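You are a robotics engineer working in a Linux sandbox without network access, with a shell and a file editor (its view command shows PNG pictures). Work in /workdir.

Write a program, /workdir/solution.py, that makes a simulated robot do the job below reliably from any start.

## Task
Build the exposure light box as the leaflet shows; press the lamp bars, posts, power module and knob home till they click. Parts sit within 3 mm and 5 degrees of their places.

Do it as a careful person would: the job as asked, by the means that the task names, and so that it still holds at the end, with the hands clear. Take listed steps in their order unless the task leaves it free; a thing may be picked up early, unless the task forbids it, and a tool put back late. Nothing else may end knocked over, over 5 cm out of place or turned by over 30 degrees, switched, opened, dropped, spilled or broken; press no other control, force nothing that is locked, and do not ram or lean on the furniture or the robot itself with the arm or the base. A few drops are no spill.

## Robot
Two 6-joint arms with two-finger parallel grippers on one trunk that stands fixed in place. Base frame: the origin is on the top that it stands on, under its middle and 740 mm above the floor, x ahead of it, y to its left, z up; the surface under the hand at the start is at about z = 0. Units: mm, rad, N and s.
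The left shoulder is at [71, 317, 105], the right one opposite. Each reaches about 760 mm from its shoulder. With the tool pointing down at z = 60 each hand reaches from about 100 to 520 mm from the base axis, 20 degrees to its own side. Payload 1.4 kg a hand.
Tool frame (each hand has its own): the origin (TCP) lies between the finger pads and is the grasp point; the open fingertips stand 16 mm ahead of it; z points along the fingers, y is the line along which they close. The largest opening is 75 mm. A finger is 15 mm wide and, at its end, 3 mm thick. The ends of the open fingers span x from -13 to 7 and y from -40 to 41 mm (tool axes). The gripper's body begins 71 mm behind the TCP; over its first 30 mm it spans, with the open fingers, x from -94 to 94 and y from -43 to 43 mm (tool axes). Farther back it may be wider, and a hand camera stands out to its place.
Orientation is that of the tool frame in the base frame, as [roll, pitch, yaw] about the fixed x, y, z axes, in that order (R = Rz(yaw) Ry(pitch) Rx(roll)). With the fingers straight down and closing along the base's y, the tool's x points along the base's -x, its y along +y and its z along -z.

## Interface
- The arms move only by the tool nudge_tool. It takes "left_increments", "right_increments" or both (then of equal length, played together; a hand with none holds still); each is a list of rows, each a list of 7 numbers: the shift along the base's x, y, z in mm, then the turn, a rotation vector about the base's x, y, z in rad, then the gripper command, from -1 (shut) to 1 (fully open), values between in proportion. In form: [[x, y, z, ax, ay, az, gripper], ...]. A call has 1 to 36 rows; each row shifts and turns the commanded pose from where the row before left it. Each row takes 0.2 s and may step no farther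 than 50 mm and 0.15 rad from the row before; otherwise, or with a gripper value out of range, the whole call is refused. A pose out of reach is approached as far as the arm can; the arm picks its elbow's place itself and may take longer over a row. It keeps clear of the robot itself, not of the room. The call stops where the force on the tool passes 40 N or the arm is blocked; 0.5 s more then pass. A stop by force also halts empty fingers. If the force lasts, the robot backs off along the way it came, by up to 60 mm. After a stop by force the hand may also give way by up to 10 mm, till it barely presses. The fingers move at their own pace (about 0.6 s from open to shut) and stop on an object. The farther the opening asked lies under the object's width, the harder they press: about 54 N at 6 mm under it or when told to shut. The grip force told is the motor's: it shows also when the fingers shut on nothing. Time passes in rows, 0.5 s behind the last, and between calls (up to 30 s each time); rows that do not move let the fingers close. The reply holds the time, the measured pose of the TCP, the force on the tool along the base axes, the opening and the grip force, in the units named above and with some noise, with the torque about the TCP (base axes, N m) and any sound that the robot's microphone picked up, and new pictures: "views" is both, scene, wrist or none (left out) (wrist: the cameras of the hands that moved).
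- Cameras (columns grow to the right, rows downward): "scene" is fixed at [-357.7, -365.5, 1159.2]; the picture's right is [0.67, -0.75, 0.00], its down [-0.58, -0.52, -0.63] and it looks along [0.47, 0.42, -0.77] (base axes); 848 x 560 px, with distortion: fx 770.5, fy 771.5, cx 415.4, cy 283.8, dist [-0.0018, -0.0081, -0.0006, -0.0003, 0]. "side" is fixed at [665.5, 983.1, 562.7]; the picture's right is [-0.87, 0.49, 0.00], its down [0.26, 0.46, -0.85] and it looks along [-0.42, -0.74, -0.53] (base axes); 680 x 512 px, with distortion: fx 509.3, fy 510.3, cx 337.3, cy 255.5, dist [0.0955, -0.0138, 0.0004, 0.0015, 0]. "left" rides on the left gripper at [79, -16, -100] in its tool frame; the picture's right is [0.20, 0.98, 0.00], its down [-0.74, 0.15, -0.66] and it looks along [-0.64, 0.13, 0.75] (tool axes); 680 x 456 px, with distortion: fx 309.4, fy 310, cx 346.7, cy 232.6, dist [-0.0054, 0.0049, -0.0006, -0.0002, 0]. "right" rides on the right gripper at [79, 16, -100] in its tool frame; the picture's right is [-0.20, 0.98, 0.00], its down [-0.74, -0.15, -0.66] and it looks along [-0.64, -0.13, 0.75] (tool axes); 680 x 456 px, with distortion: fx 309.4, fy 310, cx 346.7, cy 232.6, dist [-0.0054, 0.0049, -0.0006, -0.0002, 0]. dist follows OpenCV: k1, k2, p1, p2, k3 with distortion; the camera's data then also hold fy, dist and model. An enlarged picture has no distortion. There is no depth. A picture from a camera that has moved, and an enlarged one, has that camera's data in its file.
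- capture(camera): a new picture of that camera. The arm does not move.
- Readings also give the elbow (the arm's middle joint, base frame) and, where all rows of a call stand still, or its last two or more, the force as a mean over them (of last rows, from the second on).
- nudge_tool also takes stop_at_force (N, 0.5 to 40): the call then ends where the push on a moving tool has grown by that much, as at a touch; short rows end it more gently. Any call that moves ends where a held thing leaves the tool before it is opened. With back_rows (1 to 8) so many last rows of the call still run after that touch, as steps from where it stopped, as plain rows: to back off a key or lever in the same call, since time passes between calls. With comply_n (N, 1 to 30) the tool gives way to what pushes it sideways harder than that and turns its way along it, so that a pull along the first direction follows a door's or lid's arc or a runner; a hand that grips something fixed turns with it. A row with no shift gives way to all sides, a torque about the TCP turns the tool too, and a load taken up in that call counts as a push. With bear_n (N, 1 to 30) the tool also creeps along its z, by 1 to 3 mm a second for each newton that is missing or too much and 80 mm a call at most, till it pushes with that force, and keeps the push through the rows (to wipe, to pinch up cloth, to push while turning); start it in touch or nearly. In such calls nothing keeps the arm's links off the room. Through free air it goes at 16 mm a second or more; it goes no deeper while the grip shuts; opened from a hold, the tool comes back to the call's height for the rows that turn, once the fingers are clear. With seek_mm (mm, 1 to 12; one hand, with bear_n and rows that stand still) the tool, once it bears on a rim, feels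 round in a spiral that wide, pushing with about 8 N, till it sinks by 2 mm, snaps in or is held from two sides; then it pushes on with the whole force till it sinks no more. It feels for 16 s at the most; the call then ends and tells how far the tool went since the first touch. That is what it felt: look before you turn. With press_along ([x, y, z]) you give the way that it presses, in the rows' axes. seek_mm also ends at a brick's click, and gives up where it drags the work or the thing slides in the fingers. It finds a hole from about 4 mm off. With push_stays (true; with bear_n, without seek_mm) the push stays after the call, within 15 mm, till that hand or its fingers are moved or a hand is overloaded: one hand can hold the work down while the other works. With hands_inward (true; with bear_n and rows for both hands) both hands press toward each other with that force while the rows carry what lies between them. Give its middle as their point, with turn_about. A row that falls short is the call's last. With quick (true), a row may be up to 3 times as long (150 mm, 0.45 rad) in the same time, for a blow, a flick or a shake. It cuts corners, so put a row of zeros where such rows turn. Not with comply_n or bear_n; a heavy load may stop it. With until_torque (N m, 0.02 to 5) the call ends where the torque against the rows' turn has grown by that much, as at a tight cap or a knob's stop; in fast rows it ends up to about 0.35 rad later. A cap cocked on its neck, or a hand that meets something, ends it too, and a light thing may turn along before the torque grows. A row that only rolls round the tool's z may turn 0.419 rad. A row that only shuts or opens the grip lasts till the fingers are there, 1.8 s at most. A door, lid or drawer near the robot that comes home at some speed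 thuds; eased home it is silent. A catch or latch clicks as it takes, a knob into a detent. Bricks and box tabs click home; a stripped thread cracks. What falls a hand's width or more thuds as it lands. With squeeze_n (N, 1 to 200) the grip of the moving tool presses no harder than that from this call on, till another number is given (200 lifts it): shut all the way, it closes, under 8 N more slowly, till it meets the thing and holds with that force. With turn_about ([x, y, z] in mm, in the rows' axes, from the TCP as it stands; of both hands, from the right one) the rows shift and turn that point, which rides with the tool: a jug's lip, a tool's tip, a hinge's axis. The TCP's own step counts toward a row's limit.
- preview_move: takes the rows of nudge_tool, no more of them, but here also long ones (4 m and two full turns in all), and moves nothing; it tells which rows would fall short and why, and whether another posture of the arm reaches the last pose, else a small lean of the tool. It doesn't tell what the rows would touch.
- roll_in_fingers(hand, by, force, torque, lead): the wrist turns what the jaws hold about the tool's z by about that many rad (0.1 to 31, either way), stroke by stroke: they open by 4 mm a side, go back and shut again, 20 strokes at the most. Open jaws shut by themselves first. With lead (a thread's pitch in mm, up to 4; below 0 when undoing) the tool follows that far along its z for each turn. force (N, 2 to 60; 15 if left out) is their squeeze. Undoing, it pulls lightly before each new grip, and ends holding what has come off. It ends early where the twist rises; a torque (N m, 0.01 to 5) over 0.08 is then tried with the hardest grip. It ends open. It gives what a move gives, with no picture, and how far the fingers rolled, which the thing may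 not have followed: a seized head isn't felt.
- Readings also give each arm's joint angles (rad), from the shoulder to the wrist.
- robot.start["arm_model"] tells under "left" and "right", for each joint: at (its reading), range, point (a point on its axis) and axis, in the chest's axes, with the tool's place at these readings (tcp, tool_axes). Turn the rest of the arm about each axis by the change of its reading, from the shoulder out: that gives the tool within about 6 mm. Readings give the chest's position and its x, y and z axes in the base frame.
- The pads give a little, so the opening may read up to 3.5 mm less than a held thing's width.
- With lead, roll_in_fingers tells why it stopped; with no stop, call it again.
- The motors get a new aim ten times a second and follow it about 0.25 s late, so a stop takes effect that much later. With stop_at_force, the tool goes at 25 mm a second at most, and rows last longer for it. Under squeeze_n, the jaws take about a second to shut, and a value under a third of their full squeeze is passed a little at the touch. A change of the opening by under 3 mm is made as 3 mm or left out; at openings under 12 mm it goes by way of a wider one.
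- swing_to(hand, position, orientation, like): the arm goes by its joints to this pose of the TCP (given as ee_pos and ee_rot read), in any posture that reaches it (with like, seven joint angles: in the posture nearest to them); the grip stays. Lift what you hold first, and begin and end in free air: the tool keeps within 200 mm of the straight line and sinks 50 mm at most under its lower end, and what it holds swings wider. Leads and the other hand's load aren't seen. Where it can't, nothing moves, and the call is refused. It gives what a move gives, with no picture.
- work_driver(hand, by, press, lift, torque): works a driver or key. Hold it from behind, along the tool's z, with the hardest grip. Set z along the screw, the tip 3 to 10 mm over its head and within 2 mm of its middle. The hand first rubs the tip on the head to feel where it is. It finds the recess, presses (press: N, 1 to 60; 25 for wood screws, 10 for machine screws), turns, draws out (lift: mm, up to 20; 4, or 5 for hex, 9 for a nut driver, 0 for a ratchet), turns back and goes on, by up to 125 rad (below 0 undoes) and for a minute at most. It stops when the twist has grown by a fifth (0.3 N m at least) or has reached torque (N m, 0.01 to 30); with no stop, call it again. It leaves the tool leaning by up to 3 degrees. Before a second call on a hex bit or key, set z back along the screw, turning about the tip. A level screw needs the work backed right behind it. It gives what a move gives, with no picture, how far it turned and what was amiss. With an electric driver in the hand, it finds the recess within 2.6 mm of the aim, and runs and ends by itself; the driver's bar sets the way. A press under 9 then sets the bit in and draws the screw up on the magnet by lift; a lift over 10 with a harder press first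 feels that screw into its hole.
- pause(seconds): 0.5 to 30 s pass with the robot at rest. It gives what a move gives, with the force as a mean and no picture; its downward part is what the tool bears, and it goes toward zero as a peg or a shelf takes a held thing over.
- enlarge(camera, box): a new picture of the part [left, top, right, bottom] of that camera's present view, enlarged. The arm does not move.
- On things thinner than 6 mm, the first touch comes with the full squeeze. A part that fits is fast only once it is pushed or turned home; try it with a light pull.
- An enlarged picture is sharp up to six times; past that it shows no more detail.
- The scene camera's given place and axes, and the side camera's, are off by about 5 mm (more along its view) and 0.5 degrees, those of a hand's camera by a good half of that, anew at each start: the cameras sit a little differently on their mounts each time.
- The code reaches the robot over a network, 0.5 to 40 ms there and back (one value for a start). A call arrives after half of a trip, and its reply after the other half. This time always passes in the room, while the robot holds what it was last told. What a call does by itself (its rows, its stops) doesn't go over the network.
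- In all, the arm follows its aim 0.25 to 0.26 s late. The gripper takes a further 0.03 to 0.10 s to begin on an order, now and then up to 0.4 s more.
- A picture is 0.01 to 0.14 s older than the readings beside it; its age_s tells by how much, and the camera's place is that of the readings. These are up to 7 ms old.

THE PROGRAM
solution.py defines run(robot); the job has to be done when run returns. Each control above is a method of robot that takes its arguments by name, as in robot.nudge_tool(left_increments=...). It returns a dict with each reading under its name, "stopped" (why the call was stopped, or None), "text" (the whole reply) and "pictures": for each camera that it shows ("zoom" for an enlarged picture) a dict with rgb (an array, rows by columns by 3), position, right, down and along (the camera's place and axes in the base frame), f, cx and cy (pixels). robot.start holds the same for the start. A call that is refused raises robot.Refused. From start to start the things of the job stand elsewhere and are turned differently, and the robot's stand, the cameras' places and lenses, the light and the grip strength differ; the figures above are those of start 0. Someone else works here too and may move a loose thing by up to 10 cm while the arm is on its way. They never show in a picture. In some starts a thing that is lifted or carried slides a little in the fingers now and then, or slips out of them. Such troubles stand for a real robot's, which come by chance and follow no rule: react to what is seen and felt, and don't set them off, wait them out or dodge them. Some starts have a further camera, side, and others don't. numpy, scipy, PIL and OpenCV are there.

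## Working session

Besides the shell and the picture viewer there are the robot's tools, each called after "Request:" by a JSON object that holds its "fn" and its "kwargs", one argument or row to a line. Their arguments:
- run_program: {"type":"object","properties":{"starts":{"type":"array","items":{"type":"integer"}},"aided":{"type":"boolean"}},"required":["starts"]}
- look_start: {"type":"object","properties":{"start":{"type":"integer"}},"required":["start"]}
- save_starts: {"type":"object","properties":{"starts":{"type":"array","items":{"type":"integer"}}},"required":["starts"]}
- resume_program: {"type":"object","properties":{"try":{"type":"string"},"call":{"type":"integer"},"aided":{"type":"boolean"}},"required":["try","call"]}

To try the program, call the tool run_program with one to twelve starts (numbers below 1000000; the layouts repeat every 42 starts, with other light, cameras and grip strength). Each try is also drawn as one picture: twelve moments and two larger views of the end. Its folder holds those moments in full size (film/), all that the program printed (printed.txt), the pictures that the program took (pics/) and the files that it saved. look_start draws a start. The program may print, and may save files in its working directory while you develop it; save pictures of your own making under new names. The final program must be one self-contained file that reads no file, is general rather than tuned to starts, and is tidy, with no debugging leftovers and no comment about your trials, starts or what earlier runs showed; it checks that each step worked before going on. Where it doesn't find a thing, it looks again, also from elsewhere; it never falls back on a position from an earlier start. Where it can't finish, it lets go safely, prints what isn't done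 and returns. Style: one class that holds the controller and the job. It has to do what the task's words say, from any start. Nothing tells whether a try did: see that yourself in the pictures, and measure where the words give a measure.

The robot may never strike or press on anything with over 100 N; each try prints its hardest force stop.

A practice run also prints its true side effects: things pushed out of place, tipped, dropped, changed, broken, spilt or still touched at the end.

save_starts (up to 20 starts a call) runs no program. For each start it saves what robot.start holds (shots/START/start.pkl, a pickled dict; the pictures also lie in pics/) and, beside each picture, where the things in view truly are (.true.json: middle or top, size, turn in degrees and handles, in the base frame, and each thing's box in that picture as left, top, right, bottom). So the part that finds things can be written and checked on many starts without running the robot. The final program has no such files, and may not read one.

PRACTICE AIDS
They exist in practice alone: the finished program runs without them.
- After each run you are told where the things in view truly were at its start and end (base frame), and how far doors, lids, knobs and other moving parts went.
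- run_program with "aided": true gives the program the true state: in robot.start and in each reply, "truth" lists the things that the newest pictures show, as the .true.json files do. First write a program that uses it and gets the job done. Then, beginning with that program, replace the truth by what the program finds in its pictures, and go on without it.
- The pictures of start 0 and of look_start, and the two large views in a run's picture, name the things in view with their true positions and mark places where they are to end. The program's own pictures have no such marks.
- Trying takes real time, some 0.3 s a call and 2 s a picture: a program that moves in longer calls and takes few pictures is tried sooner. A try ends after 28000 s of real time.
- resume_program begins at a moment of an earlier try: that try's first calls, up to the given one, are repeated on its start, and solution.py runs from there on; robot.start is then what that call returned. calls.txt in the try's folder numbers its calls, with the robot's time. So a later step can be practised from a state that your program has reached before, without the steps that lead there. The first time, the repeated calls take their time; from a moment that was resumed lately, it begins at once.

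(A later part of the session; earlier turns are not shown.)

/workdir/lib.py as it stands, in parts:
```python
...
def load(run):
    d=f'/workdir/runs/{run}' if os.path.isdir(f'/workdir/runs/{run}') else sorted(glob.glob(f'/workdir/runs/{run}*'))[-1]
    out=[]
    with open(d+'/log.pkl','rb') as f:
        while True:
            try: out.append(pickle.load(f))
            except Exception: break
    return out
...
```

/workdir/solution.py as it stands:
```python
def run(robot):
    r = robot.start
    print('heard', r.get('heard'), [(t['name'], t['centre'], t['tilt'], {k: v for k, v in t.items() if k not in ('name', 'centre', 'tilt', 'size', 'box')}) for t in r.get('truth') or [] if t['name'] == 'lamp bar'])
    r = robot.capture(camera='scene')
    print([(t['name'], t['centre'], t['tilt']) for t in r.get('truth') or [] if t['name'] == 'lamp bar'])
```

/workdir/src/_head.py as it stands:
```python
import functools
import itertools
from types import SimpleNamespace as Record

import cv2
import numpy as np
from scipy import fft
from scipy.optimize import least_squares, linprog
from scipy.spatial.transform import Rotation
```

```bash
cd /workdir; cat src/q_handle.py
```

```text
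    # ------------------------------------------------------------ taking and putting

    def eased(self, arm, T):
        """The tool pose T, leant just so far that it is well within reach."""
        axis = unit(np.cross(T[:3, 3] - carry(arm.stand, ARM_FOOT[arm.name]), EZ))
        angles = np.array(sorted(np.linspace(-0.6, 0.6, 121), key=abs))
        options = np.array([turned(T, np.r_[0, 0, 0, axis * angle], carry(T, PAD)) for angle in angles])
        return options[np.argmax(np.minimum(self.solve(arm, options)[1], 0.015))]

    def rise(self, arm, height, pace=15):
        self.straight(arm, shifted(self.tool(arm), EZ * height), pace)

    def back_off(self, arm):
        """Raises a hand that is low and close to anything."""
        for _ in range(2):
            if self.room_for(arm, self.joints(arm)[None], True)[0] < 20 and self.tool(arm)[2, 3] < 190:
                self.rise(arm, 35)

    def come_over(self, arm, T, height, out=EZ):
        """Brings the tool from anywhere to a height above a pose, or out from it in another direction."""
        self.travel(arm, self.solve(arm, self.eased(arm, shifted(T, out * height)))[0])

    def inspect(self, arm, part, T):
        """Looks at a part closely from near the tool pose T, and corrects its pose. Tells whether that is sure."""
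        sort, near = part.kind, self.solve(arm, self.eased(arm, shifted(T, EZ * 70)))[0]
        points = carry(part.pose, skin(sort.hull, 30, 6))

        def worth(q, seen, sight):
            far = np.linalg.norm(sight.mean(1), axis=1)
            return seen.mean(1) ** 3 / np.maximum(far, 200) * np.exp(-np.linalg.norm(q - near, axis=1))

        self.post(arm, self.vantage(arm, points[::len(points) // 40 + 1], worth, 30, near, part)[0])
        shots, bodies = self.pictures([arm.name], points, 15), self.bodies(part)
        guesses = [part.pose] if part.studied or len(sort.rests) < 4 or not sort.stands else alikes(sort, part.pose)
        fits = [examine(sort.form, guess, shots, bodies, CLOSELY) for guess in guesses]
        fit = max(fits, key=credit)
        trace('inspect', sort.name, [round(f.evidence) for f in fits], fit.share, fit.colour, fit.views, 'moved', told(motion(part.pose, fit.pose)), 'true', off(self, sort, fit.pose))
        sure = convincing(fit) and fit is fits[0] and (part.studied or fit.pose[2, 2] > 0.8)
        if sure:
            part.pose, part.seen_by = fit.pose, arm
        return sure

    def relocate(self, arm, part, T):
        """Looks at a part from near the tool pose T, and looks for it if it doesn't lie as expected."""
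        if not self.inspect(arm, part, T):
            self.find(part)

    def widest(self, arm, part, q, least):
        """The opening, of some mm over the least, that keeps the fingers clear of all but the part."""
        room = lambda opening: min(self.clearance(arm, q[None], opening, self.bodies(part), alone=True)[0], 3)
        return max(np.minimum(least + np.arange(8, -1, -2), FULL_OPEN), key=room)

    def straddle(self, arm, part, T, out):
        """Brings the open fingers round a part to the tool pose T from one direction, corrected by a last look."""
        height, pad, trim = self.depth(part, T, out), carry(T, PAD), np.zeros(3)
        self.come_over(arm, T, height + 27, out)
        self.settle(arm, shifted(T, out * (height + 12)), out=out)
        fit = self.sight(arm, part)
        if not convincing(fit):
            raise RuntimeError(f'the {part.kind.name} is not where it was')
        seen = self.eye(arm.name) @ fit.seen[arm.name] if arm.name in fit.seen else fit.pose
        moved = carry(seen @ inv(part.pose), pad) - pad
        T = shifted(T, moved - 0.5 * out * (moved @ out))
        for _ in range(4):
            self.settle(arm, shifted(T, trim + out * (height + 5)), (0.5,), out)
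            self.straight(arm, shifted(T, trim), 6, force=0)
            miss = carry(self.tool(arm), PAD) - carry(T, PAD)
            trace('at grasp', miss)
            if 2.5 < miss @ out < 5:
                self.straight(arm, shifted(T, trim - out * (miss @ out - 1)), 6, force=0)
            if miss @ out < 5:
                return
            trim += np.cross(np.cross(out, self.random.normal(size=3) * 0.7 - 0.4 * miss.clip(-3, 3)), out)
            self.straight(arm, shifted(T, out * (height + 10)), rest=0, force=0)
        raise RuntimeError(f'the fingers do not get round the {part.kind.name}')

    def grip(self, arm, part, T, how, twist, out):
        """Shuts the fingers on a part at the tool pose T; how holds the grasp and its width.

        Fingers that get only their very tips on it, or meet a heavy part askew, bear down so as not to ride over it.
        """
        opening = self.widest(arm, part, self.solve(arm, T)[0], opening_for(how.width, twist))
        self.fingers(arm, opening, 1)
        self.straddle(arm, part, T, out)
        if twist.any() and part.kind.heavy:
            self.bear(arm, 4)
        elif min(box_distance(carry(how.grasp, PAD), box) for box in part.kind.hull) > 1:
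            self.bear(arm, 2)
        self.fingers(arm, 0, 6, squeeze_n=200)
        trace('shut', arm.opening, told(motion(T, self.tool(arm))))
        if arm.lead.any():
            self.bear(arm, 0)
        if not max(how.width - 4, 1.5) < arm.opening < how.width + 2 + 20 * np.linalg.norm(twist):
            self.fingers(arm, opening, 4)
            self.straight(arm, shifted(T, out * (self.depth(part, T, out) + 15)), 8)
            raise RuntimeError(f'the fingers missed the {part.kind.name}')
        arm.part, arm.width, arm.grasp, arm.mishaps = part, how.width, how.grasp, 0
        self.in_work, part.studied = part, False
        arm.hold = arm.lie = inv(how.grasp)

    def take(self, move):
        """Grips a part and lifts it."""
        arm, part, twist = move.arm, move.take.part, move.take.twist
        part.seen_by = None
        T = tools_at(move.take.pose, move.grasp[None], twist)[0]
        self.grip(arm, part, T, move, twist, way_out(move.take.pose @ move.grasp))
        if part.kind.heavy and (twist.any() or np.abs(carry(move.grasp, PAD)[:2]).min() > 1):
            arm.hold = inv(self.tool(arm)) @ move.take.pose
            return self.haul(arm)
        self.rise(arm, move.take.rise, 8)
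        self.rise(arm, 25)
        self.sight_hold(arm)

    def hand_over(self, giver, meeting):
        """Passes the held part to the other hand in the air."""
        taker, part = self.other(giver), giver.part
        self.travel(giver, meeting.joints, rest=2)
        self.watch(taker, part)
        self.sight_hold(giver)
        T = part.pose @ meeting.grasp
        self.grip(taker, part, T, meeting, np.zeros(3), -T[:3, 2])
        self.let_go(giver, -self.tool(giver)[:3, 2], 25)
        self.sight_hold(taker)

    def haul(self, arm):
        """Slides a part that is too heavy for the grip on it to where it can be taken better, and lets go."""
        sort, tool, bodies = arm.part.kind, self.tool(arm), self.bodies(arm.part)[2:]
        slide = lambda d: np.array([turned(tool, d * share, carry(tool, PAD)) for share in np.linspace(0, 1, 10)])
        outline, grasps = skin(sort.hull, 12), (sort.turns[:, None] @ sort.grasps).reshape(-1, 4, 4)

        def cost(d):
            (q, room), poses = self.solve(arm, slide(d)), slide(d) @ arm.hold
            P = np.array([carry(T, outline) for T in poses])
            clear = self.clearance(arm, q, arm.opening, bodies), body_distance(P, 0, bodies, 5.0)
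            if (room[1:].min() < 0.015 or np.diff(ground(P).max(1)).max() > 0
                    or any(c.min() < min(c[0], 5) - 0.5 for c in clear)):
                return np.inf
            q, room = self.solve(arm, poses[-1] @ grasps)
            room = np.minimum(room, self.solve(arm, shifted(poses[-1], EZ * 25) @ grasps)[1]) - 0.05
            costs = np.tile(sort.costs, len(sort.turns)) + 0.15 / (room.clip(0) + 0.1) - 20 * room.clip(None, 0)
            few = np.argsort(costs)[:12]
            clear = self.clearance(arm, q[few], opening_for(arm.width), bodies, alone=True)
            return (costs[few] + 3 / clear.clip(0.5)).min() + abs(d[5])

        best = np.inf, np.zeros(6)
        for scale in np.geomspace(1.3, 0.2, 400):
            d = best[1] + scale * self.random.normal(size=6) * (50, 50, 0, 0, 0, 0.25)
            best = min(best, (cost(d), d), key=lambda option: option[0])
        trace('haul', told(best[1]), best[0])
        self.follow(arm, paced(arm.name, self.solve(arm, slide(best[1]))[0], 5), force=0.5)
        self.release(arm, at_rest(sort, self.tool(arm) @ arm.hold))

    def poke(self, part, strokes):
        """Takes shut fingertips along the first stroke that an arm can make. Gives the arm and the stroke's shift.

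        A stroke is a spot close to a part, and a shift that leads onto the part.
        """
        leans = self.random.normal(size=(3000, 3)) * (0.2, 0.2, 0) * self.random.choice((1, 1, 2.5), (3000, 1))
        spins = about(2, self.random.uniform(-np.pi, np.pi, len(leans))) @ rot(EY * np.pi)
        tools = np.array([pose(-R @ TIP, R) for R in Rotation.from_rotvec(leans).as_matrix() @ spins])

        def best(arm, spot, shift):
            q, room = self.solve(arm, np.array([pose(spot + shift * share) @ tools for share in np.linspace(0, 1, 6)]))
            cost = 0.15 / (room.min(0).clip(-0.02) + 0.021) + 4 * (leans ** 2).sum(1)
            cost += 100 * abs(press_lead(q[0])).max(1)
            few = np.argsort(cost)[:300]
            clear = [self.clearance(arm, row[few], 0, self.bodies(part if k else None)[2:], alone=True)
                     for k, row in enumerate(q)]
            cost = cost[few] + 8 / np.min(clear, 0).clip(0.01)
            return cost.min(), arm, pose(spot) @ tools[few[cost.argmin()]]

        for spot, shift in strokes:
            cost, arm, T = min((best(arm, spot, shift) for arm in self.arms.values()), key=lambda option: option[0])
            if cost < 12:
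                self.fingers(arm, 0, 4)
                self.come_over(arm, T, 30)
                self.settle(arm, shifted(T, EZ * 15 * (shift[2] == 0)))
                self.straight(arm, T, 6, force=0)
                self.straight(arm, shifted(T, shift), 4, force=0)
                trace('poke', arm.name, cost, spot, shift, told(motion(shifted(T, shift), self.tool(arm))), np.degrees(np.arccos(-T[2, 2])))
                return arm, shift
        raise RuntimeError(f'no fingertip gets at the {part.kind.name}')

    def shove(self, part):
        """Pushes a part that can't be gripped where it lies out into the open, and finds it again."""
        sort, bodies, middle = part.kind, self.bodies(part), carry(part.pose, part.kind.middle)
        outline, feet = carry(part.pose, skin(sort.hull, 12)), carry(self.stand, list(ARM_FOOT.values()))

        def badness(shift):
            P = outline + np.linspace(0, 1, 12)[:, None, None] * shift
            clear, far = body_distance(P, 0, bodies, 0.0), abs(np.linalg.norm(feet - middle - shift, axis=1) - 380)
            if clear.min() < clear[0] - 1.5 or (abs(P[-1] - TABLE[:3]) + 30 > TABLE[3:])[:, :2].any():
                return np.inf
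            free = body_distance(P[-1, :, None], 0, bodies[2:], 30.0).mean()
            return max(far.min(), 120) / 30 - free / 5 + np.linalg.norm(shift) / 150

        def behind(shift):
            free = free_share(middle - unit(shift) * 300, [middle], [(part.pose, sort.hull)], -12)
            return middle - unit(shift) * 300 * (1 - free) - EZ * np.clip(middle[2] - ground(middle) - 3, -1, 4)

        ways = unit(np.r_[part.pose[:3, :3].T, -part.pose[:3, :3].T, self.random.normal(size=(24, 3))] * (1, 1, 0))
        shifts = sorted((way * length for way in ways for length in (50, 85, 120, 160)), key=badness)
        arm, shift = self.poke(part, [(behind(shift), shift) for shift in shifts[:24] if badness(shift) < np.inf])
        self.straight(arm, shifted(self.tool(arm), -unit(shift) * 8), 6, force=0)
        self.rise(arm, 50, 8)
        self.in_work, part.pose = part, shifted(part.pose, shift)
        self.find(part)

    def depth(self, part, T, out):
        """How far the fingertips of a tool at T have to go out of the way to be clear of a part."""
        P = carry(part.pose, part.kind.skin) - carry(T, PAD)
        return (P[np.linalg.norm(np.cross(P, out), axis=1) < 36] @ out).max(initial=0) + 7

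    def sight(self, arm, part, learn=False):
        """Measures the pose of a part from where the hands are, and may refit the arm there. Gives the fit."""
        self.send(arm, [arm.aim])
        shots = self.pictures(SIDE, carry(part.pose, part.kind.skin), 35)
        fit = examine(part.kind.form, part.pose, shots, self.bodies(part), CLOSELY)
        trace('sight', fit.share, fit.colour, fit.views, 'reg', [s.note for s in shots], 'moved', told(motion(part.pose, fit.pose)), 'sd', told(fit.doubt), 'true', off(self, part.kind, fit.pose))
        for shot in shots:
            if learn and shot.name == arm.name and shot.evidence > 40:
                self.refit(arm, shot.pose, shot.doubt @ shot.doubt.T, shot.spot)
        return fit

    def watch(self, arm, part):
        """Posts a free hand where its camera sees the part in the other hand, and from a new side."""
        points = carry(part.pose, skin(part.kind.hull[:1], 999))
        points = np.vstack([points + EZ * 3, points - EZ * 20])
        others = unit([points.mean(0) - self.eye(name)[:3, 3] for name in [*self.fixed, self.other(arm).name]])

        def worth(q, seen, sight):
            far, line = np.linalg.norm(sight.mean(1), axis=1), unit(sight.mean(1))
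            apart = np.linalg.norm(np.cross(line[:, None], others), axis=2).min(1)
            return seen.mean(1) ** 3 * np.minimum(apart, 0.5) * np.clip(-line[:, 2], 0, 0.55) / (abs(far - 380) + 600)

        self.post(arm, self.vantage(arm, points, worth, 55, of=part, alone=False)[0])

    def sight_hold(self, arm):
        """Measures where the held part is, and how it lies in the fingers."""
        part, fits = arm.part, []
        self.send(arm, [arm.aim])
        shots = self.pictures(SIDE, carry(part.pose, part.kind.skin), 45)
        mount = inv(self.tool(arm)) @ self.eye(arm.name)
        tool = next((shot.pose @ inv(mount) for shot in shots if shot.name == arm.name), self.tool(arm))
        grasp = arm.lie @ arm.grasp @ pose(PAD)
        square = np.r_[-EY * grasp[:3, 3], np.cross(grasp[:3, 1], EY) * (not part.kind.heavy)]
        guess = tool @ turned(arm.lie, square, grasp[:3, 3])
        askew = min(0.00025 * np.ptp(part.kind.skin[:, 1:], axis=0).max(), 0.02)
        for slide in (1.5, 4, 9):
            spread = (slide, 0.7, slide, askew, 0.022 * slide, min(2 * askew, 0.015))
            fits.append(examine(part.kind.form, guess, shots, self.bodies(part), spread, tool @ pose(PAD), arm.name))
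            if fits[-1].share > 0.85:
                break
        fit = max(fits, key=lambda fit: fit.amount * (fit.share - 0.25))
        trace('hold', arm.opening, [round(f.share, 2) for f in fits], fit.colour, fit.views, 'reg', [s.note for s in shots], 'moved', told(motion(part.pose, fit.pose)), 'sd', told(fit.doubt), 'true', off(self, part.kind, fit.pose))
        if not convincing(fit, held=True):
            raise RuntimeError(f'the {part.kind.name} is not made out in the fingers')
        part.pose, arm.hold = fit.pose, inv(self.tool(arm)) @ fit.pose
        arm.lie = mount @ fit.seen[arm.name] if arm.name in fit.seen else arm.hold

    def let_go(self, arm, out, beyond):
        """Opens the fingers and draws them off the part in one direction, and so far beyond it."""
        part, arm.part = arm.part, None
        self.fingers(arm, self.widest(arm, part, self.joints(arm), opening_for(arm.width)), 4, squeeze_n=200)
        tool = self.tool(arm)
        self.straight(arm, shifted(tool, out * (self.depth(part, tool, out) + beyond)), 8)

    def release(self, arm, T):
        """Lets go of the part, which stays at pose T, and draws the fingers up along their faces."""
        self.bear(arm, 0)
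        arm.part.pose = T
        self.let_go(arm, way_out(self.tool(arm)), 5)
        self.rise(arm, 25)

    def put_down(self, arm, stop):
        """Sets the held part down on the table."""
        part, T = arm.part, stop.pose @ inv(arm.hold)
        self.come_over(arm, T, 25)
        self.settle(arm, shifted(T, EZ * 8), (1,))
        self.straight(arm, shifted(T, -EZ * 2), 4, force=0)
        self.release(arm, at_rest(part.kind, part.pose))

    def lay_aside(self, arm):
        """Sets the held part down on a free spot, leant as little as the grip on it allows."""
        part, grasp = arm.part, inv(arm.hold)
        spots = sorted(self.relays(part.kind, part, 150), key=lambda T: -T[2, 2])
        for lean, T in itertools.product((0, 0.3, 0.6, 1), spots):
            T = tilted(part.kind, T, unit(np.cross(EZ, (T @ grasp)[:3, 2])), lean)
            stop = Record(place=1, pose=T, seat=T, part=None, twist=np.zeros(3))
            if self.hand_room(arm, stop, part, grasp[None], np.array([arm.width]))[0] > 0.5:
                trace('lay aside', lean, T[:3, 3], T[2, :3])
                return self.put_down(arm, stop)
        raise RuntimeError(f'there is no place to set the {part.kind.name} down')
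```

```bash
cd /workdir && cat > probe.py <<'E'
def run(robot):
    r = robot.start
    print({k: v for k, v in r.items() if k not in ('pictures', 'truth', 'text') and not k.startswith(('left', 'chest', 'arm_model'))})
    print([(t['centre'], t['tilt'], t['foot_top_z']) for t in r.get('truth') or [] if t['name'] == 'lamp bar' and t['centre'][2] > 30])
E
cp probe.py solution.py
```

```text
(no output)
```

Request:
{"fn": "resume_program", "kwargs": {
  "try": "044_start218",
  "call": 112,
  "aided": true
}}

```text
start 218: the program ran to its end; ended at 230 s after 0 calls; force stops 0; side effects: none; picture: runs/047_start218/film.png
truly, at the start (base frame, mm): short wall middle [179.0, 219.0, 41.0], turned -78.0 degrees; short wall middle [212.0, 226.0, 41.0], turned -78.0 degrees; long wall middle [246.0, 233.0, 41.0], turned -78.0 degrees; long wall middle [279.0, 240.0, 41.0], turned -78.0 degrees; glass top middle [394.0, 265.0, 17.0], turned -78.0 degrees; pressure lid middle [526.0, -264.0, 28.0], turned -78.0 degrees; lamp bar middle [512.0, -531.0, 8.0], turned -146.0 degrees; lamp bar middle [264.0, -360.0, 14.0], turned 127.0 degrees; lamp bar middle [382.0, -290.0, 17.0], turned -78.0 degrees; lamp bar middle [425.0, -281.0, 17.0], turned -78.0 degrees; corner post middle [358.0, -443.0, 52.0], turned -78.0 degrees; corner post middle [412.0, -432.0, 52.0], turned -78.0 degrees; corner post middle [466.0, -420.0, 52.0], turned -78.0 degrees; corner post middle [519.0, -408.0, 52.0], turned -78.0 degrees; power module middle [96.0, 103.0, 12.0], turned -25.0 degrees; timer knob middle [271.0, -206.0, 19.0], turned -154.0 degrees
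truly, at the end (base frame, mm): short wall middle [179.0, 219.0, 41.0], turned -78.0 degrees; short wall middle [212.0, 226.0, 41.0], turned -78.0 degrees; long wall middle [246.0, 233.0, 41.0], turned -78.0 degrees; long wall middle [279.0, 240.0, 41.0], turned -78.0 degrees; glass top middle [394.0, 265.0, 17.0], turned -78.0 degrees; pressure lid middle [526.0, -264.0, 28.0], turned -78.0 degrees; lamp bar middle [512.0, -531.0, 8.0], turned -146.0 degrees; lamp bar middle [264.0, -360.0, 14.0], turned 127.0 degrees; lamp bar middle [500.0, -8.0, 37.0], turned 102.0 degrees; lamp bar middle [425.0, -281.0, 17.0], turned -78.0 degrees; corner post middle [358.0, -443.0, 52.0], turned -78.0 degrees; corner post middle [412.0, -432.0, 52.0], turned -78.0 degrees; corner post middle [466.0, -420.0, 52.0], turned -78.0 degrees; corner post middle [519.0, -408.0, 52.0], turned -78.0 degrees; power module middle [96.0, 103.0, 12.0], turned -25.0 degrees; timer knob middle [271.0, -206.0, 19.0], turned -154.0 degrees
{'stopped': None, 't': 229.9, 'right_ee_pos': [501.6, -10.6, 56.1], 'right_ee_rot': [3.114, -0.375, 1.747], 'right_ft_force': [1.6, 0.1, 0.4], 'right_mean force': [1.69, 0.36, 0.62], 'right_ft_torque': [-0.02, -0.02, 0.01], 'right_opening': 31.3, 'right_finger_force': 0.2, 'right_joint angles': [0.393, 0.93, 0.0, 0.86, 1.237, 1.211, 1.813], 'right_elbow': [274.1, -211.0, 262.8], "right joints allow a turn about the tool's z of": [0.175, -0.524]}
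[([500.0, -8.0, 37.0], 0, [29.0, 45.0])]
```

Request:
{"fn": "resume_program", "kwargs": {
  "try": "044_start218",
  "call": 110,
  "aided": true
}}

```text
start 218: the program ran to its end; ended at 227 s after 0 calls; force stops 0; side effects: uv base is still touched; uv lamp2 is still touched; picture: runs/048_start218/film.png
truly, at the start (base frame, mm): short wall middle [179.0, 219.0, 41.0], turned -78.0 degrees; short wall middle [212.0, 226.0, 41.0], turned -78.0 degrees; long wall middle [246.0, 233.0, 41.0], turned -78.0 degrees; long wall middle [279.0, 240.0, 41.0], turned -78.0 degrees; glass top middle [394.0, 265.0, 17.0], turned -78.0 degrees; pressure lid middle [526.0, -264.0, 28.0], turned -78.0 degrees; lamp bar middle [512.0, -531.0, 8.0], turned -146.0 degrees; lamp bar middle [264.0, -360.0, 14.0], turned 127.0 degrees; lamp bar middle [382.0, -290.0, 17.0], turned -78.0 degrees; lamp bar middle [425.0, -281.0, 17.0], turned -78.0 degrees; corner post middle [358.0, -443.0, 52.0], turned -78.0 degrees; corner post middle [412.0, -432.0, 52.0], turned -78.0 degrees; corner post middle [466.0, -420.0, 52.0], turned -78.0 degrees; corner post middle [519.0, -408.0, 52.0], turned -78.0 degrees; power module middle [96.0, 103.0, 12.0], turned -25.0 degrees; timer knob middle [271.0, -206.0, 19.0], turned -154.0 degrees
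truly, at the end (base frame, mm): short wall middle [179.0, 219.0, 41.0], turned -78.0 degrees; short wall middle [212.0, 226.0, 41.0], turned -78.0 degrees; long wall middle [246.0, 233.0, 41.0], turned -78.0 degrees; long wall middle [279.0, 240.0, 41.0], turned -78.0 degrees; glass top middle [394.0, 265.0, 17.0], turned -78.0 degrees; pressure lid middle [526.0, -264.0, 28.0], turned -78.0 degrees; lamp bar middle [512.0, -531.0, 8.0], turned -146.0 degrees; lamp bar middle [264.0, -360.0, 14.0], turned 127.0 degrees; lamp bar middle [501.0, -8.0, 36.0], turned 102.0 degrees; lamp bar middle [425.0, -280.0, 17.0], turned -78.0 degrees; corner post middle [358.0, -443.0, 52.0], turned -78.0 degrees; corner post middle [412.0, -432.0, 52.0], turned -78.0 degrees; corner post middle [466.0, -420.0, 52.0], turned -78.0 degrees; corner post middle [519.0, -408.0, 52.0], turned -78.0 degrees; power module middle [96.0, 103.0, 12.0], turned -25.0 degrees; timer knob middle [271.0, -206.0, 19.0], turned -154.0 degrees
{'stopped': None, 't': 227.0, 'right_ee_pos': [502.1, -10.9, 54.1], 'right_ee_rot': [3.128, -0.37, 1.742], 'right_ft_force': [0.5, -0.5, -0.6], 'right_ft_torque': [-0.19, 0.5, 0.25], 'right_opening': 15.1, 'right_finger_force': 56.0, 'right_joint angles': [0.393, 0.951, 0.0, 0.826, 1.264, 1.215, 1.813], 'right_elbow': [277.0, -209.8, 257.9], "right joints allow a turn about the tool's z of": [0.175, -0.524]}
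[([501.0, -8.0, 36.0], 0, [28.0, 44.0])]
```

Request:
{"fn": "resume_program", "kwargs": {
  "try": "044_start218",
  "call": 111,
  "aided": true
}}

```text
start 218: the program ran to its end; ended at 228 s after 0 calls; force stops 0; side effects: uv lamp2 is still touched; picture: runs/049_start218/film.png
truly, at the start (base frame, mm): short wall middle [179.0, 219.0, 41.0], turned -78.0 degrees; short wall middle [212.0, 226.0, 41.0], turned -78.0 degrees; long wall middle [246.0, 233.0, 41.0], turned -78.0 degrees; long wall middle [279.0, 240.0, 41.0], turned -78.0 degrees; glass top middle [394.0, 265.0, 17.0], turned -78.0 degrees; pressure lid middle [526.0, -264.0, 28.0], turned -78.0 degrees; lamp bar middle [512.0, -531.0, 8.0], turned -146.0 degrees; lamp bar middle [264.0, -360.0, 14.0], turned 127.0 degrees; lamp bar middle [382.0, -290.0, 17.0], turned -78.0 degrees; lamp bar middle [425.0, -281.0, 17.0], turned -78.0 degrees; corner post middle [358.0, -443.0, 52.0], turned -78.0 degrees; corner post middle [412.0, -432.0, 52.0], turned -78.0 degrees; corner post middle [466.0, -420.0, 52.0], turned -78.0 degrees; corner post middle [519.0, -408.0, 52.0], turned -78.0 degrees; power module middle [96.0, 103.0, 12.0], turned -25.0 degrees; timer knob middle [271.0, -206.0, 19.0], turned -154.0 degrees
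truly, at the end (base frame, mm): short wall middle [179.0, 219.0, 41.0], turned -78.0 degrees; short wall middle [212.0, 226.0, 41.0], turned -78.0 degrees; long wall middle [246.0, 233.0, 41.0], turned -78.0 degrees; long wall middle [279.0, 240.0, 41.0], turned -78.0 degrees; glass top middle [394.0, 265.0, 17.0], turned -78.0 degrees; pressure lid middle [526.0, -264.0, 28.0], turned -78.0 degrees; lamp bar middle [512.0, -531.0, 8.0], turned -146.0 degrees; lamp bar middle [264.0, -360.0, 14.0], turned 127.0 degrees; lamp bar middle [500.0, -8.0, 38.0], turned 102.0 degrees; lamp bar middle [425.0, -281.0, 17.0], turned -78.0 degrees; corner post middle [358.0, -443.0, 52.0], turned -78.0 degrees; corner post middle [412.0, -432.0, 52.0], turned -78.0 degrees; corner post middle [466.0, -420.0, 52.0], turned -78.0 degrees; corner post middle [519.0, -408.0, 52.0], turned -78.0 degrees; power module middle [96.0, 103.0, 12.0], turned -25.0 degrees; timer knob middle [271.0, -206.0, 19.0], turned -154.0 degrees
{'stopped': None, 't': 228.4, 'right_ee_pos': [502.0, -10.7, 56.4], 'right_ee_rot': [3.112, -0.375, 1.747], 'right_ft_force': [1.9, -0.2, 0.8], 'right_ft_torque': [-0.05, 0.08, 0.07], 'right_opening': 15.1, 'right_finger_force': 56.0, 'right_joint angles': [0.393, 0.93, 0.0, 0.859, 1.237, 1.211, 1.813], 'right_elbow': [274.0, -210.8, 262.9], "right joints allow a turn about the tool's z of": [0.175, -0.524], 'heard': 'pop'}
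[([500.0, -8.0, 38.0], 1, [30.0, 46.0])]
```

```bash
cd /workdir && cat > t91.py <<'E'
# around each snap: force, torque, z of the tool; and all sounds
import pickle,sys,glob,collections,numpy as np
np.set_printoptions(precision=1,suppress=True,linewidth=200)
sounds=collections.Counter()
for d in sys.argv[1:]:
    f=open(d+'/log.pkl','rb'); R=[]
    while True:
        try: n,name,kw,r,dt=pickle.load(f)
        except Exception: break
        if isinstance(r,dict): r.pop('pictures',0); R.append((n,name,kw,r))
    for i,(n,name,kw,r) in enumerate(R):
        if r.get('heard'): sounds[r['heard']]+=1
        if 'snap' in str(r.get('heard','')):
            h=next(k for k in kw if 'incr' in k).split('_')[0]; z=r[h+'_ee_pos'][2]
            print(d[-8:],n,r[h+'_opening'],' | '.join('%5.1f F%5.1f %s T%.2f'%(q[h+'_ee_pos'][2]-z,q[h+'_ft_force'][2],'%4.1f'%np.hypot(*q[h+'_ft_force'][:2]),np.linalg.norm(q[h+'_ft_torque'])) for _,_,_,q in R[i:i+4]))
print(sounds)
E
python3 t91.py runs/042_start{85,162,165,168,170}
```

```text
_start85 327 15.0   0.0 F  9.3  3.3 T0.33 |   2.2 F -0.3  2.0 T0.19 |   2.4 F  0.0  1.1 T0.10 |   2.7 F  1.0  0.3 T0.08
_start85 379 14.8   0.0 F 13.6  1.6 T0.25 |   1.0 F -0.2  0.3 T0.13 |   1.0 F -1.0  1.6 T0.22 |   0.1 F  0.4  1.4 T0.02
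_start85 431 14.8   0.0 F 18.7  1.4 T0.18 |   1.3 F  0.8  1.6 T0.09 |   1.2 F -0.2  0.5 T0.09 |   2.3 F -0.3  0.2 T0.06
_start85 505 0.0   0.0 F 19.1  0.6 T0.10 |   1.1 F  1.7  0.6 T0.02 |   1.3 F  0.7  0.4 T0.03 |  29.0 F -0.1  0.7 T0.03
_start85 553 27.2   0.0 F 22.1  1.0 T0.24 |   0.7 F  0.8  1.7 T0.21 |   0.7 F  0.9  0.7 T0.10 |   0.7 F  0.4  0.5 T0.01
_start85 607 28.3   0.0 F 16.9  0.4 T0.11 |   0.9 F  0.5  1.7 T0.19 |   0.6 F  0.8  1.3 T0.11 |   0.5 F  1.3  0.9 T0.06
_start85 659 19.4   0.0 F 17.7  1.4 T0.21 |   3.3 F  1.6  1.8 T0.09 |   3.2 F -1.3  0.3 T0.10 |   3.2 F  0.6  1.0 T0.03
_start85 712 19.4   0.0 F 15.5  1.5 T0.16 |   2.3 F -1.8  0.7 T0.20 |   2.4 F -1.4  0.8 T0.18 |   2.4 F -0.1  1.0 T0.07
_start85 763 19.4   0.0 F 18.7  1.0 T0.14 |   2.0 F  0.2  1.4 T0.05 |   2.0 F  0.1  0.9 T0.04 |   2.2 F  0.2  0.5 T0.02
_start85 811 19.2   0.0 F 18.4  1.3 T0.26 |   6.0 F -1.6  4.5 T0.42 |   6.4 F  0.6  0.4 T0.08 |   6.5 F -1.1  0.8 T0.02
start162 118 0.0   0.0 F 16.1  1.0 T0.14 |   2.1 F  0.0  1.8 T0.02 |   2.4 F  0.0  1.8 T0.02 |  27.2 F  0.4  0.4 T0.04
start162 159 14.8   0.0 F 19.7  0.8 T0.15 |   1.2 F  0.7  0.2 T0.20 |   1.3 F  1.4  1.5 T0.05 |   1.3 F -0.3  1.0 T0.05
start162 206 14.8   0.0 F 18.9  1.3 T0.12 |   0.8 F -1.4  3.7 T0.10 |   1.1 F -0.9  2.7 T0.27 |   0.5 F  1.2  0.3 T0.04
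start162 257 14.8   0.0 F 21.0  1.9 T0.24 |   0.8 F  0.8  1.4 T0.11 |   0.9 F  0.0  0.8 T0.10 |   1.4 F -0.8  0.9 T0.03
start162 312 27.0   0.0 F 18.7  2.6 T0.36 |   0.7 F -0.3  1.5 T0.28 |   0.8 F -1.4  2.0 T0.21 |   0.8 F -0.1  0.6 T0.05
start162 359 28.9   0.0 F 19.3  1.2 T0.16 |   0.2 F  0.8  0.3 T0.10 |   0.2 F -0.4  1.3 T0.05 |  -0.3 F  0.4  0.6 T0.02
start162 407 19.2   0.0 F 22.6  1.9 T0.41 |   4.8 F  0.9  1.8 T0.13 |   5.0 F -0.3  0.4 T0.05 |   4.9 F  0.3  0.4 T0.02
start162 454 19.2   0.0 F 19.8  0.6 T0.17 |   3.0 F -0.6  0.6 T0.29 |   2.9 F -1.1  1.7 T0.40 |   5.1 F -1.1  1.3 T0.05
start162 503 19.2   0.0 F 19.5  2.0 T0.37 |   7.8 F -0.2  2.0 T0.16 |   7.8 F -0.3  1.1 T0.08 |   7.8 F  0.4  0.4 T0.03
start162 546 19.2   0.0 F 18.5  3.1 T0.44 |   5.3 F -2.7  6.5 T0.37 |   5.9 F  0.5  3.5 T0.50 |   6.9 F -0.4  0.3 T0.04
start165 101 14.8   0.0 F 15.1  1.3 T0.06 |   2.3 F  1.9  5.6 T0.23 |   2.0 F  0.2  2.1 T0.29 |   2.1 F -0.1  0.6 T0.04
start165 156 15.0   0.0 F 21.5  1.3 T0.20 |   2.6 F  0.7  0.9 T0.16 |   2.7 F -1.1  0.6 T0.08 |   2.7 F -0.5  1.3 T0.01
start165 208 14.8   0.0 F 10.4  0.8 T0.14 |   1.1 F  1.1  0.4 T0.11 |   1.1 F -0.5  0.8 T0.09 |   1.0 F  0.5  0.8 T0.05
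start165 292 15.0   0.0 F 16.9  0.1 T0.08 |   1.7 F  1.2  2.2 T0.07 |   1.5 F -1.2  0.4 T0.04 |   1.9 F  0.0  1.2 T0.04
start165 346 27.2   0.0 F 17.6  1.5 T0.33 |   1.3 F  0.6  2.9 T0.61 |   1.3 F  0.4  1.7 T0.35 |   1.3 F  0.5  0.3 T0.05
start165 397 28.8   0.0 F 14.0  1.6 T0.05 |   0.9 F  0.4  1.5 T0.05 |   1.0 F  0.8  1.2 T0.06 |   1.0 F -0.5  0.4 T0.04
start165 448 19.4   0.0 F 15.0  0.5 T0.08 |   3.0 F  0.4  0.7 T0.15 |   3.2 F  0.4  0.1 T0.10 |   3.2 F  0.2  0.2 T0.03
start165 502 19.4   0.0 F 18.2  1.4 T0.17 |   4.6 F  3.5  4.5 T0.26 |   4.5 F  0.5  0.6 T0.17 |   4.4 F  0.0  1.4 T0.04
start165 555 19.4   0.0 F 18.0  0.7 T0.45 |   6.7 F -0.9  0.9 T0.21 |   6.7 F  0.1  1.3 T0.11 |   7.1 F -0.1  1.0 T0.05
start165 608 19.2   0.0 F 13.3  2.4 T0.18 |   3.6 F  0.5  1.7 T0.13 |   3.7 F -0.5  0.5 T0.06 |   4.2 F  0.3  0.3 T0.04
start168 147 0.0   0.0 F 18.9  1.3 T0.10 |   3.8 F -2.0  5.0 T0.06 |   4.0 F  0.1  0.7 T0.04 |  31.5 F -0.5  0.1 T0.02
start168 191 15.1   0.0 F 15.0  1.5 T0.29 |   2.7 F -1.3  0.4 T0.14 |   2.5 F -1.5  2.9 T0.13 |   2.5 F  0.2  0.9 T0.05
start168 240 15.1   0.0 F 14.5  2.4 T0.40 |   1.8 F  2.1  2.9 T0.46 |   1.8 F -1.3  1.2 T0.32 |   1.0 F -0.5  1.3 T0.03
start168 312 0.0   0.0 F 14.1  0.7 T0.06 |   2.2 F  0.8  1.2 T0.02 |   2.3 F -0.8  0.8 T0.01 |  31.1 F -0.3  1.1 T0.03
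start168 364 27.0   0.0 F 16.2  2.0 T0.37 |   1.7 F -0.4  0.4 T0.29 |   1.7 F -0.6  3.4 T0.55 |   1.8 F  0.1  1.5 T0.05
start168 417 28.1   0.0 F 17.1  2.0 T0.39 |   1.2 F -0.8  1.4 T0.15 |   1.2 F -1.6  1.4 T0.30 |   1.1 F  0.0  0.5 T0.03
start168 467 19.4   0.0 F 17.3  1.6 T0.18 |   5.0 F  0.6  3.3 T0.40 |   4.7 F  0.4  1.0 T0.12 |   6.5 F -0.6  0.5 T0.05
start168 520 19.4   0.0 F 14.5  0.8 T0.24 |   3.7 F -2.0  1.9 T0.37 |   3.7 F -0.1  1.1 T0.13 |   4.1 F -0.4  1.4 T0.03
start168 573 19.4   0.0 F 17.6  0.8 T0.20 |   3.9 F -2.5  1.3 T0.11 |   3.9 F  0.1  0.4 T0.28 |   3.8 F  0.3  0.4 T0.04
start168 624 19.1   0.0 F 13.0  0.5 T0.05 |   4.4 F -1.2  1.3 T0.08 |   4.7 F -2.4  0.3 T0.05 |   5.8 F -0.2  1.0 T0.04
start170 115 15.1   0.0 F 19.8  2.0 T0.13 |   3.8 F -0.8  2.7 T0.11 |   3.9 F  0.7  2.3 T0.38 |   3.6 F -0.4  0.3 T0.03
start170 179 14.8   0.0 F 17.6  1.3 T0.30 |   1.8 F  0.5  0.6 T0.17 |   2.0 F -1.3  0.9 T0.10 |   3.1 F  0.0  0.6 T0.06
start170 233 14.8   0.0 F 18.2  3.0 T0.19 |   1.4 F  1.1  0.2 T0.07 |   1.4 F -0.2  1.5 T0.04 |   2.0 F  0.6  0.6 T0.03
start170 351 15.1   0.0 F 14.7  0.9 T0.40 |   7.4 F  1.3  2.0 T0.12 |   7.2 F  1.2  2.4 T0.44 |   8.4 F -0.6  0.9 T0.06
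start170 452 27.0   0.0 F 20.8  2.4 T0.50 |   1.1 F -0.2  1.0 T0.24 |   1.1 F -1.2  0.6 T0.21 |   0.9 F  0.2  1.0 T0.02
start170 505 28.1   0.0 F 21.4  1.4 T0.14 |   0.6 F  0.7  2.5 T0.05 |   0.5 F -0.4  0.2 T0.03 |   0.2 F -0.3  0.6 T0.03
start170 559 19.4   0.0 F 15.1  0.1 T0.15 |   3.5 F -0.5  3.0 T0.44 |   3.5 F -0.2  1.3 T0.08 |   4.0 F -1.0  0.2 T0.03
start170 613 19.1   0.0 F 18.0  0.8 T0.21 |   3.0 F -1.4  1.2 T0.17 |   3.2 F  0.8  0.7 T0.13 |   3.0 F  0.8  1.1 T0.01
start170 667 19.1   0.0 F 14.5  0.4 T0.12 |   1.5 F -0.6  0.6 T0.05 |   1.6 F -0.6  1.0 T0.07 |   1.6 F -0.6  0.7 T0.04
start170 721 19.4   0.0 F 13.5  0.9 T0.36 |   1.5 F -0.8  1.1 T0.15 |   1.6 F  0.2  1.9 T0.41 |   1.6 F -0.1  0.5 T0.06
Counter({'snap': 50})
```

```bash
cd /workdir && cp solution_final_v2.py solution.py; cat > t92.py <<'E'
import pickle,sys,glob,collections,numpy as np
sounds=collections.Counter()
for p in sorted(glob.glob('runs/*/log.pkl')):
    f=open(p,'rb'); last=None; seq=[]
    while True:
        try: n,name,kw,r,dt=pickle.load(f)
        except Exception: break
        if isinstance(r,dict) and r.get('heard'):
            sounds[str(r['heard'])]+=1; seq.append((n,r['heard']))
    odd=[(n,h,seq[i-1] if i else None) for i,(n,h) in enumerate(seq) if h!='snap']
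    if odd: print(p,odd)
print(sounds)
E
time python3 t92.py; ls runs/*/log.pkl | wc -l; df -h /workdir | tail -1
```

```text
runs/028_start44/log.pkl [(1224, 'thud', (1188, 'snap')), (2069, 'thud', (1650, 'snap'))]
runs/028_start56/log.pkl [(802, 'thud', (772, 'snap'))]
runs/028_start63/log.pkl [(685, 'thud, thud', (655, 'snap'))]
runs/028_start65/log.pkl [(661, 'thud', (628, 'snap'))]
runs/028_start66/log.pkl [(696, 'thud', (663, 'snap')), (793, 'thud', (761, 'snap')), (998, 'thud', (964, 'snap'))]
runs/028_start70/log.pkl [(911, 'thud', (884, 'snap'))]
runs/030_start67/log.pkl [(1342, 'thud', (765, 'snap'))]
runs/030_start68/log.pkl [(1446, 'thud', (975, 'snap'))]
runs/030_start86/log.pkl [(524, 'thud', (491, 'snap')), (825, 'thud', (792, 'snap'))]
runs/030_start88/log.pkl [(80, 'thud', None)]
runs/036_start84/log.pkl [(799, 'thud', (644, 'snap'))]
Counter({'snap': 712, 'thud': 14, 'thud, thud': 1})
117
/dev/vda        252G   29G   53G  36% /
real	0m7.354s
user	0m2.639s
sys	0m2.459s
```

```bash
cd /workdir && grep -n "heard" src/*.py e9.py mock.py lib.py | cut -c1-170; grep -n "absorb" src/*.py | cut -c1-150; grep -n "def body_distance" -A14 src/*.py; grep -n "def lies_in" -A8 src/*.py; grep -n "in_work" src/*.py | cut -c1-170; cat e9.py ed.py
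```

```text
src/m_class.py:16:        self.heard, self.headroom, self.in_work = '', 0, None
src/m_class.py:43:        self.heard += str(reply.get('heard', ''))
src/n_look.py:39:        self.heard += str(reply.get('heard', ''))
src/r_fit.py:71:        trace('unbind', shift, arm.opening, arm.force, self.heard)
src/r_fit.py:74:        """Pushes down ever harder, as far as the arm can, till a click is heard. Tells whether it was."""
src/r_fit.py:77:            if 'snap' in self.heard:
src/r_fit.py:84:            trace('  press', force, told(motion(self.tool(arm, q), self.tool(arm))), arm.force, self.heard)
src/r_fit.py:86:        return 'snap' in self.heard
src/r_fit.py:111:        part, sort, self.heard = arm.part, arm.part.kind, ''
src/r_fit.py:122:        fit, clicked = self.sight(arm, part, learn=True), 'snap' in self.heard
mock.py:10:        r=dict(stopped=None,text='',heard='snap'); m.n+=1
src/m_class.py:21:        self.absorb(robot.start)
src/m_class.py:31:    def absorb(self, reply):
src/m_class.py:72:            self.absorb(reply)
src/b_shapes.py:96:def body_distance(P, r, bodies, beyond=60.0):
src/b_shapes.py-97-    """For each row of balls (middles P, radii r), the least distance from bodies, given as (pose, boxes)."""
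src/b_shapes.py-98-    least = np.full(P.shape[:-1], beyond)
src/b_shapes.py-99-    r = np.broadcast_to(r, least.shape)
src/b_shapes.py-100-    for T, boxes in bodies:
src/b_shapes.py-101-        middles, halves = carry(T, boxes[:, :3]), boxes[:, 3:] @ np.abs(T[:3, :3]).T
src/b_shapes.py-102-        near = P[..., 2] - r < (middles + halves)[:, 2].max() + beyond
src/b_shapes.py-103-        local = carry(inv(T), P[near])
src/b_shapes.py-104-        least[near] = np.min([least[near]] + [box_distance(local, box) - r[near] for box in boxes], 0)
src/b_shapes.py-105-    return least.min(-1, initial=beyond)
src/b_shapes.py-106-
src/b_shapes.py-107-
src/b_shapes.py-108-def ball_distance(P, r, Q, s):
src/b_shapes.py-109-    """For each row, the least distance between two sets of balls."""
src/b_shapes.py-110-    square = (P * P).sum(-1)[..., None] + (Q * Q).sum(-1)[..., None, :] - 2 * P @ np.swapaxes(Q, -1, -2)
src/c_kit.py:299:def lies_in(sort, T, seat):
src/c_kit.py-300-    """Whether a part at pose T sits in its seat; one that clicks may still want pressing home."""
src/c_kit.py-301-    miss = min((carry(T @ turn, sort.skin) - carry(seat, sort.skin) for turn in sort.turns), key=np.linalg.norm)
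src/c_kit.py-302-    if sort.clicks:
src/c_kit.py-303-        return (np.abs(miss) < (3, 3, sort.entry + 2)).all()
src/c_kit.py-304-    return np.abs(miss).max() < 3.5 and np.linalg.norm(miss.mean(0) * (1, 1, 0.7)) < 2.4
src/c_kit.py-305-
src/c_kit.py-306-
src/c_kit.py-307-def lowest(sort, T):
src/m_class.py:16:        self.heard, self.headroom, self.in_work = '', 0, None
src/p_plan.py:67:        begun, fresh = ([p for p in parts if (p is self.in_work) == taken] for taken in (True, False))
src/q_handle.py:99:        self.in_work, part.studied = part, False
src/q_handle.py:207:        self.in_work, part.pose = part, shifted(part.pose, shift)
src/s_job.py:15:            part = min(loose, key=lambda part: (part is not self.in_work, part.studied))


def run(robot):
    if robot.start['t']>5:
        r,n=open('/workdir/resume.txt').read().split(); b=restore(robot,r,int(n)); b.absorb(robot.start)
        LightBoxBuilder.find_plate=LightBoxBuilder.survey=lambda b:None
    else:
        b=LightBoxBuilder(robot); s=LightBoxBuilder.survey; LightBoxBuilder.survey=lambda b:(s(b),tie_truth(b))
    b.build()
import glob
def sub(name,*pairs):
    p=glob.glob(f'/workdir/src/{name}*.py')[0] if not name.endswith('.py') else '/workdir/'+name
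    s=open(p).read()
    for a,b in zip(pairs[::2],pairs[1::2]):
        assert s.count(a)==1,(s.count(a),a)
        s=s.replace(a,b)
    open(p,'w').write(s)
def method(name,meth,text):
    """replace a whole def (method or function)"""
    import re
    p=glob.glob(f'/workdir/src/{name}*.py')[0]; s=open(p).read()
    m=re.search(r'^( *)def %s\(.*?(?=\n+(?:\1(?:def |# ---|@)|\S)|\n*\Z)'%meth,s,re.S|re.M); assert m,meth
    open(p,'w').write(s[:m.start()]+text.strip('\n')+s[m.end():])
```

```bash
cd /workdir && sed -n 25,45p src/n_look.py; cat mock.py; cat mk.sh; cat e12.py
```

```text
                size = int(shot.focal[0] * (r[i] + (3 if i < len(HAND) else 12)) / P[i, 2])
                cv2.circle(shot.hidden, project(shot, P[i]).astype(int).tolist(), size, 2, -1)

    def picture(self, name, around=None):
        """A new shot, enlarged to the given points if they take up little of the view."""
        camera, eye, depth, box = self.cameras[name], self.eye(name), np.inf, None
        if around is not None:
            P = carry(inv(eye), around)
            uv, depth = np.clip(project(camera, P), 0, camera.size), P[:, 2].mean()
            half = camera.size / 2 * max((np.ptp(uv, axis=0) / camera.size).max(), 1 / 5)
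            middle = np.clip((uv.min(0) + uv.max(0)) / 2, half, camera.size - half)
            if half[0] < 0.4 * camera.size[0]:
                box = np.r_[middle - half, middle + half].round().astype(int).tolist()
        reply = self.robot.enlarge(camera=name, box=box) if box else self.robot.capture(camera=name)
        self.heard += str(reply.get('heard', ''))
        shot = shot_of(reply['pictures']['zoom' if box else name])
        shot.name, shot.pose, shot.white = name, eye, camera.white
        shot.doubt = HAND_DOUBT if name in SIDE else FIXED_DOUBT
        self.mask(shot, name, depth)
        return shot

# kinematic dry run of the job flow (no physics, no vision): python3 mock.py START
import sys,lib
from lib import *
s=int(sys.argv[1]); b=ideal(s); lines=[]
lib.trace=lambda *a: lines.append(a); lib.told=lambda d:d; lib.off=lambda *a:''; lib.checkpoint=lambda b:0
class M:
    Refused=ValueError
    def __init__(m): m.T={h:tool_pose(h,parked(h)) for h in SIDE}; m.o={h:11. for h in SIDE}; m.t=0; m.n=0; m.w=0
    def nudge_tool(m,**k):
        r=dict(stopped=None,text='',heard='snap'); m.n+=1
        for h in SIDE:
            for row in k.get(h+'_increments',[]):
                m.T[h]=turned(m.T[h],np.array(row[:6]),m.T[h][:3,3]); m.o[h]=(row[6]+1)*37.5 if row[6]>-1 else m.w-1; m.t+=.2
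            q=solve_arm(h,m.T[h])[0]; g=-SIDE[h]
            r.update({h+'_ee_pos':m.T[h][:3,3],h+'_ee_rot':Rotation.from_matrix(m.T[h][:3,:3]).as_euler('xyz'),h+'_ft_force':[0,0,0],h+'_ft_torque':[0,0,0],h+'_opening':m.o[h],h+'_finger_force':50,
                      h+'_joint angles':[g*q[0],q[1],0,q[2]+np.pi/2,q[3],-g*q[4]+np.pi/2,g*q[5]]})
        m.t+=.5; return r
b.robot=m=M(); b.absorb(m.nudge_tool())
for a in b.arms.values(): a.aim=a.goal=a.read
plan=b.plan
def p(*a,**k):
    r=plan(*a,**k); m.w=(r.width if r.take or r.put else r.meeting.width) if r else m.w; return r
for p_ in b.parts: p_.studied=True
b.bear=lambda *a,**k:0
b.follow_box=b.find_plate=b.survey=lambda:0; b.plan=p; b.pictures=lambda *a,**k:[]
lib.examine=lambda form,T,*a,**k:Record(pose=T,share=1,colour=1,amount=500,doubt=np.zeros(6),views=[],seen={},evidence=100+100*any(T is p.pose for p in b.parts))
import time; t=time.time()
for k in b.kinds[:int(os.environ.get('FROM',0))]:
    for p_,seat in zip([p_ for p_ in b.parts if p_.kind is k],k.seats): p_.pose=p_.seat=seat
_t=trace
lib.trace=lambda *a: (lines.append(a), a[0] in sys.argv[2:] and _t(round(time.time()-t),*a))
try: b.build()
except BaseException:
    for l in lines[-4:]: print(*l)
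    raise
print(s,'ok',m.n,'calls',round(m.t),'s; cpu',round(time.time()-t),sum(l[0]=='travel:' for l in lines),'detours')
#!/bin/bash
# mk.sh main.py  -> dev build with recorder
cd /workdir; cat src/_head.py src/[a-y]*.py $1 rec.py > solution.py; python3 -m py_compile solution.py


DROPS={'lamp bar':1,'power module':.4,'timer knob':.4,'corner post':.5,'long wall':1,'short wall':1,'glass top':1,'pressure lid':1}
def run(robot):
    """practice only: lets parts fall on purpose, to exercise the recovery"""
    B=LightBoxBuilder; b=B(robot); rng=np.random.default_rng(int(abs(robot.start['left_ee_pos'][0]*10+robot.start['pictures']['scene']['f']*100)))
    left={k:int(v+rng.random()) for k,v in DROPS.items()}; follow=B.follow; st=Record(todo=None)
    def fol(b,arm,path,rest=1,force=None,trust=1.0):
        p=arm.part; who=__import__('sys')._getframe(2).f_code.co_name
        if p and who in('rise','come_over','hand_over') and force is None and left.get(p.kind.name):
            if st.todo is None: st.todo=rng.choice([20,40,42,80,130,180,250])
            P=b.tool(arm,np.vstack([b.joints(arm),path]))[:,:3,3]; run_=np.cumsum(np.linalg.norm(np.diff(P,axis=0),axis=1))
            if who!='rise': st.todo=min(st.todo,run_[-1]*.85)
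            if run_[-1]>=st.todo:
                left[p.kind.name]-=1; k=int((run_>=st.todo).argmax())+1; st.todo=None
                follow(b,arm,path[:k],0,0); arm.grip=float(min(1,2*(arm.width+(12 if not p.kind.heavy else 25))/75-1)); follow(b,arm,path[k-1:k+2],2,0); b.fingers(arm,0,5)
                trace('DROP',p.kind.name,p.pose[:3,3].round(),arm.opening); raise RuntimeError('dropped')
            st.todo-=run_[-1]
        return follow(b,arm,path,rest,force,trust)
    B.follow=fol
    b.persist(2,b.find_plate); b.persist(3,b.survey); tie_truth(b)
    for sort,seat in [(sort, seat) for sort in b.kinds for seat in sort.seats]:
        if not b.persist(7,b.fill,sort,seat):
            trace('GIVE UP',sort.name); print('gave up',sort.name); b.persist(2,b.withdraw)
            gone=next((p for p in b.parts if p.kind is sort and p.seat is None and (p.pose is None or p is b.in_work)),None)
            b.parts=[p for p in b.parts if p is not gone]
        for arm in b.arms.values(): arm.setbacks.clear()
    b.persist(2,b.withdraw)
```

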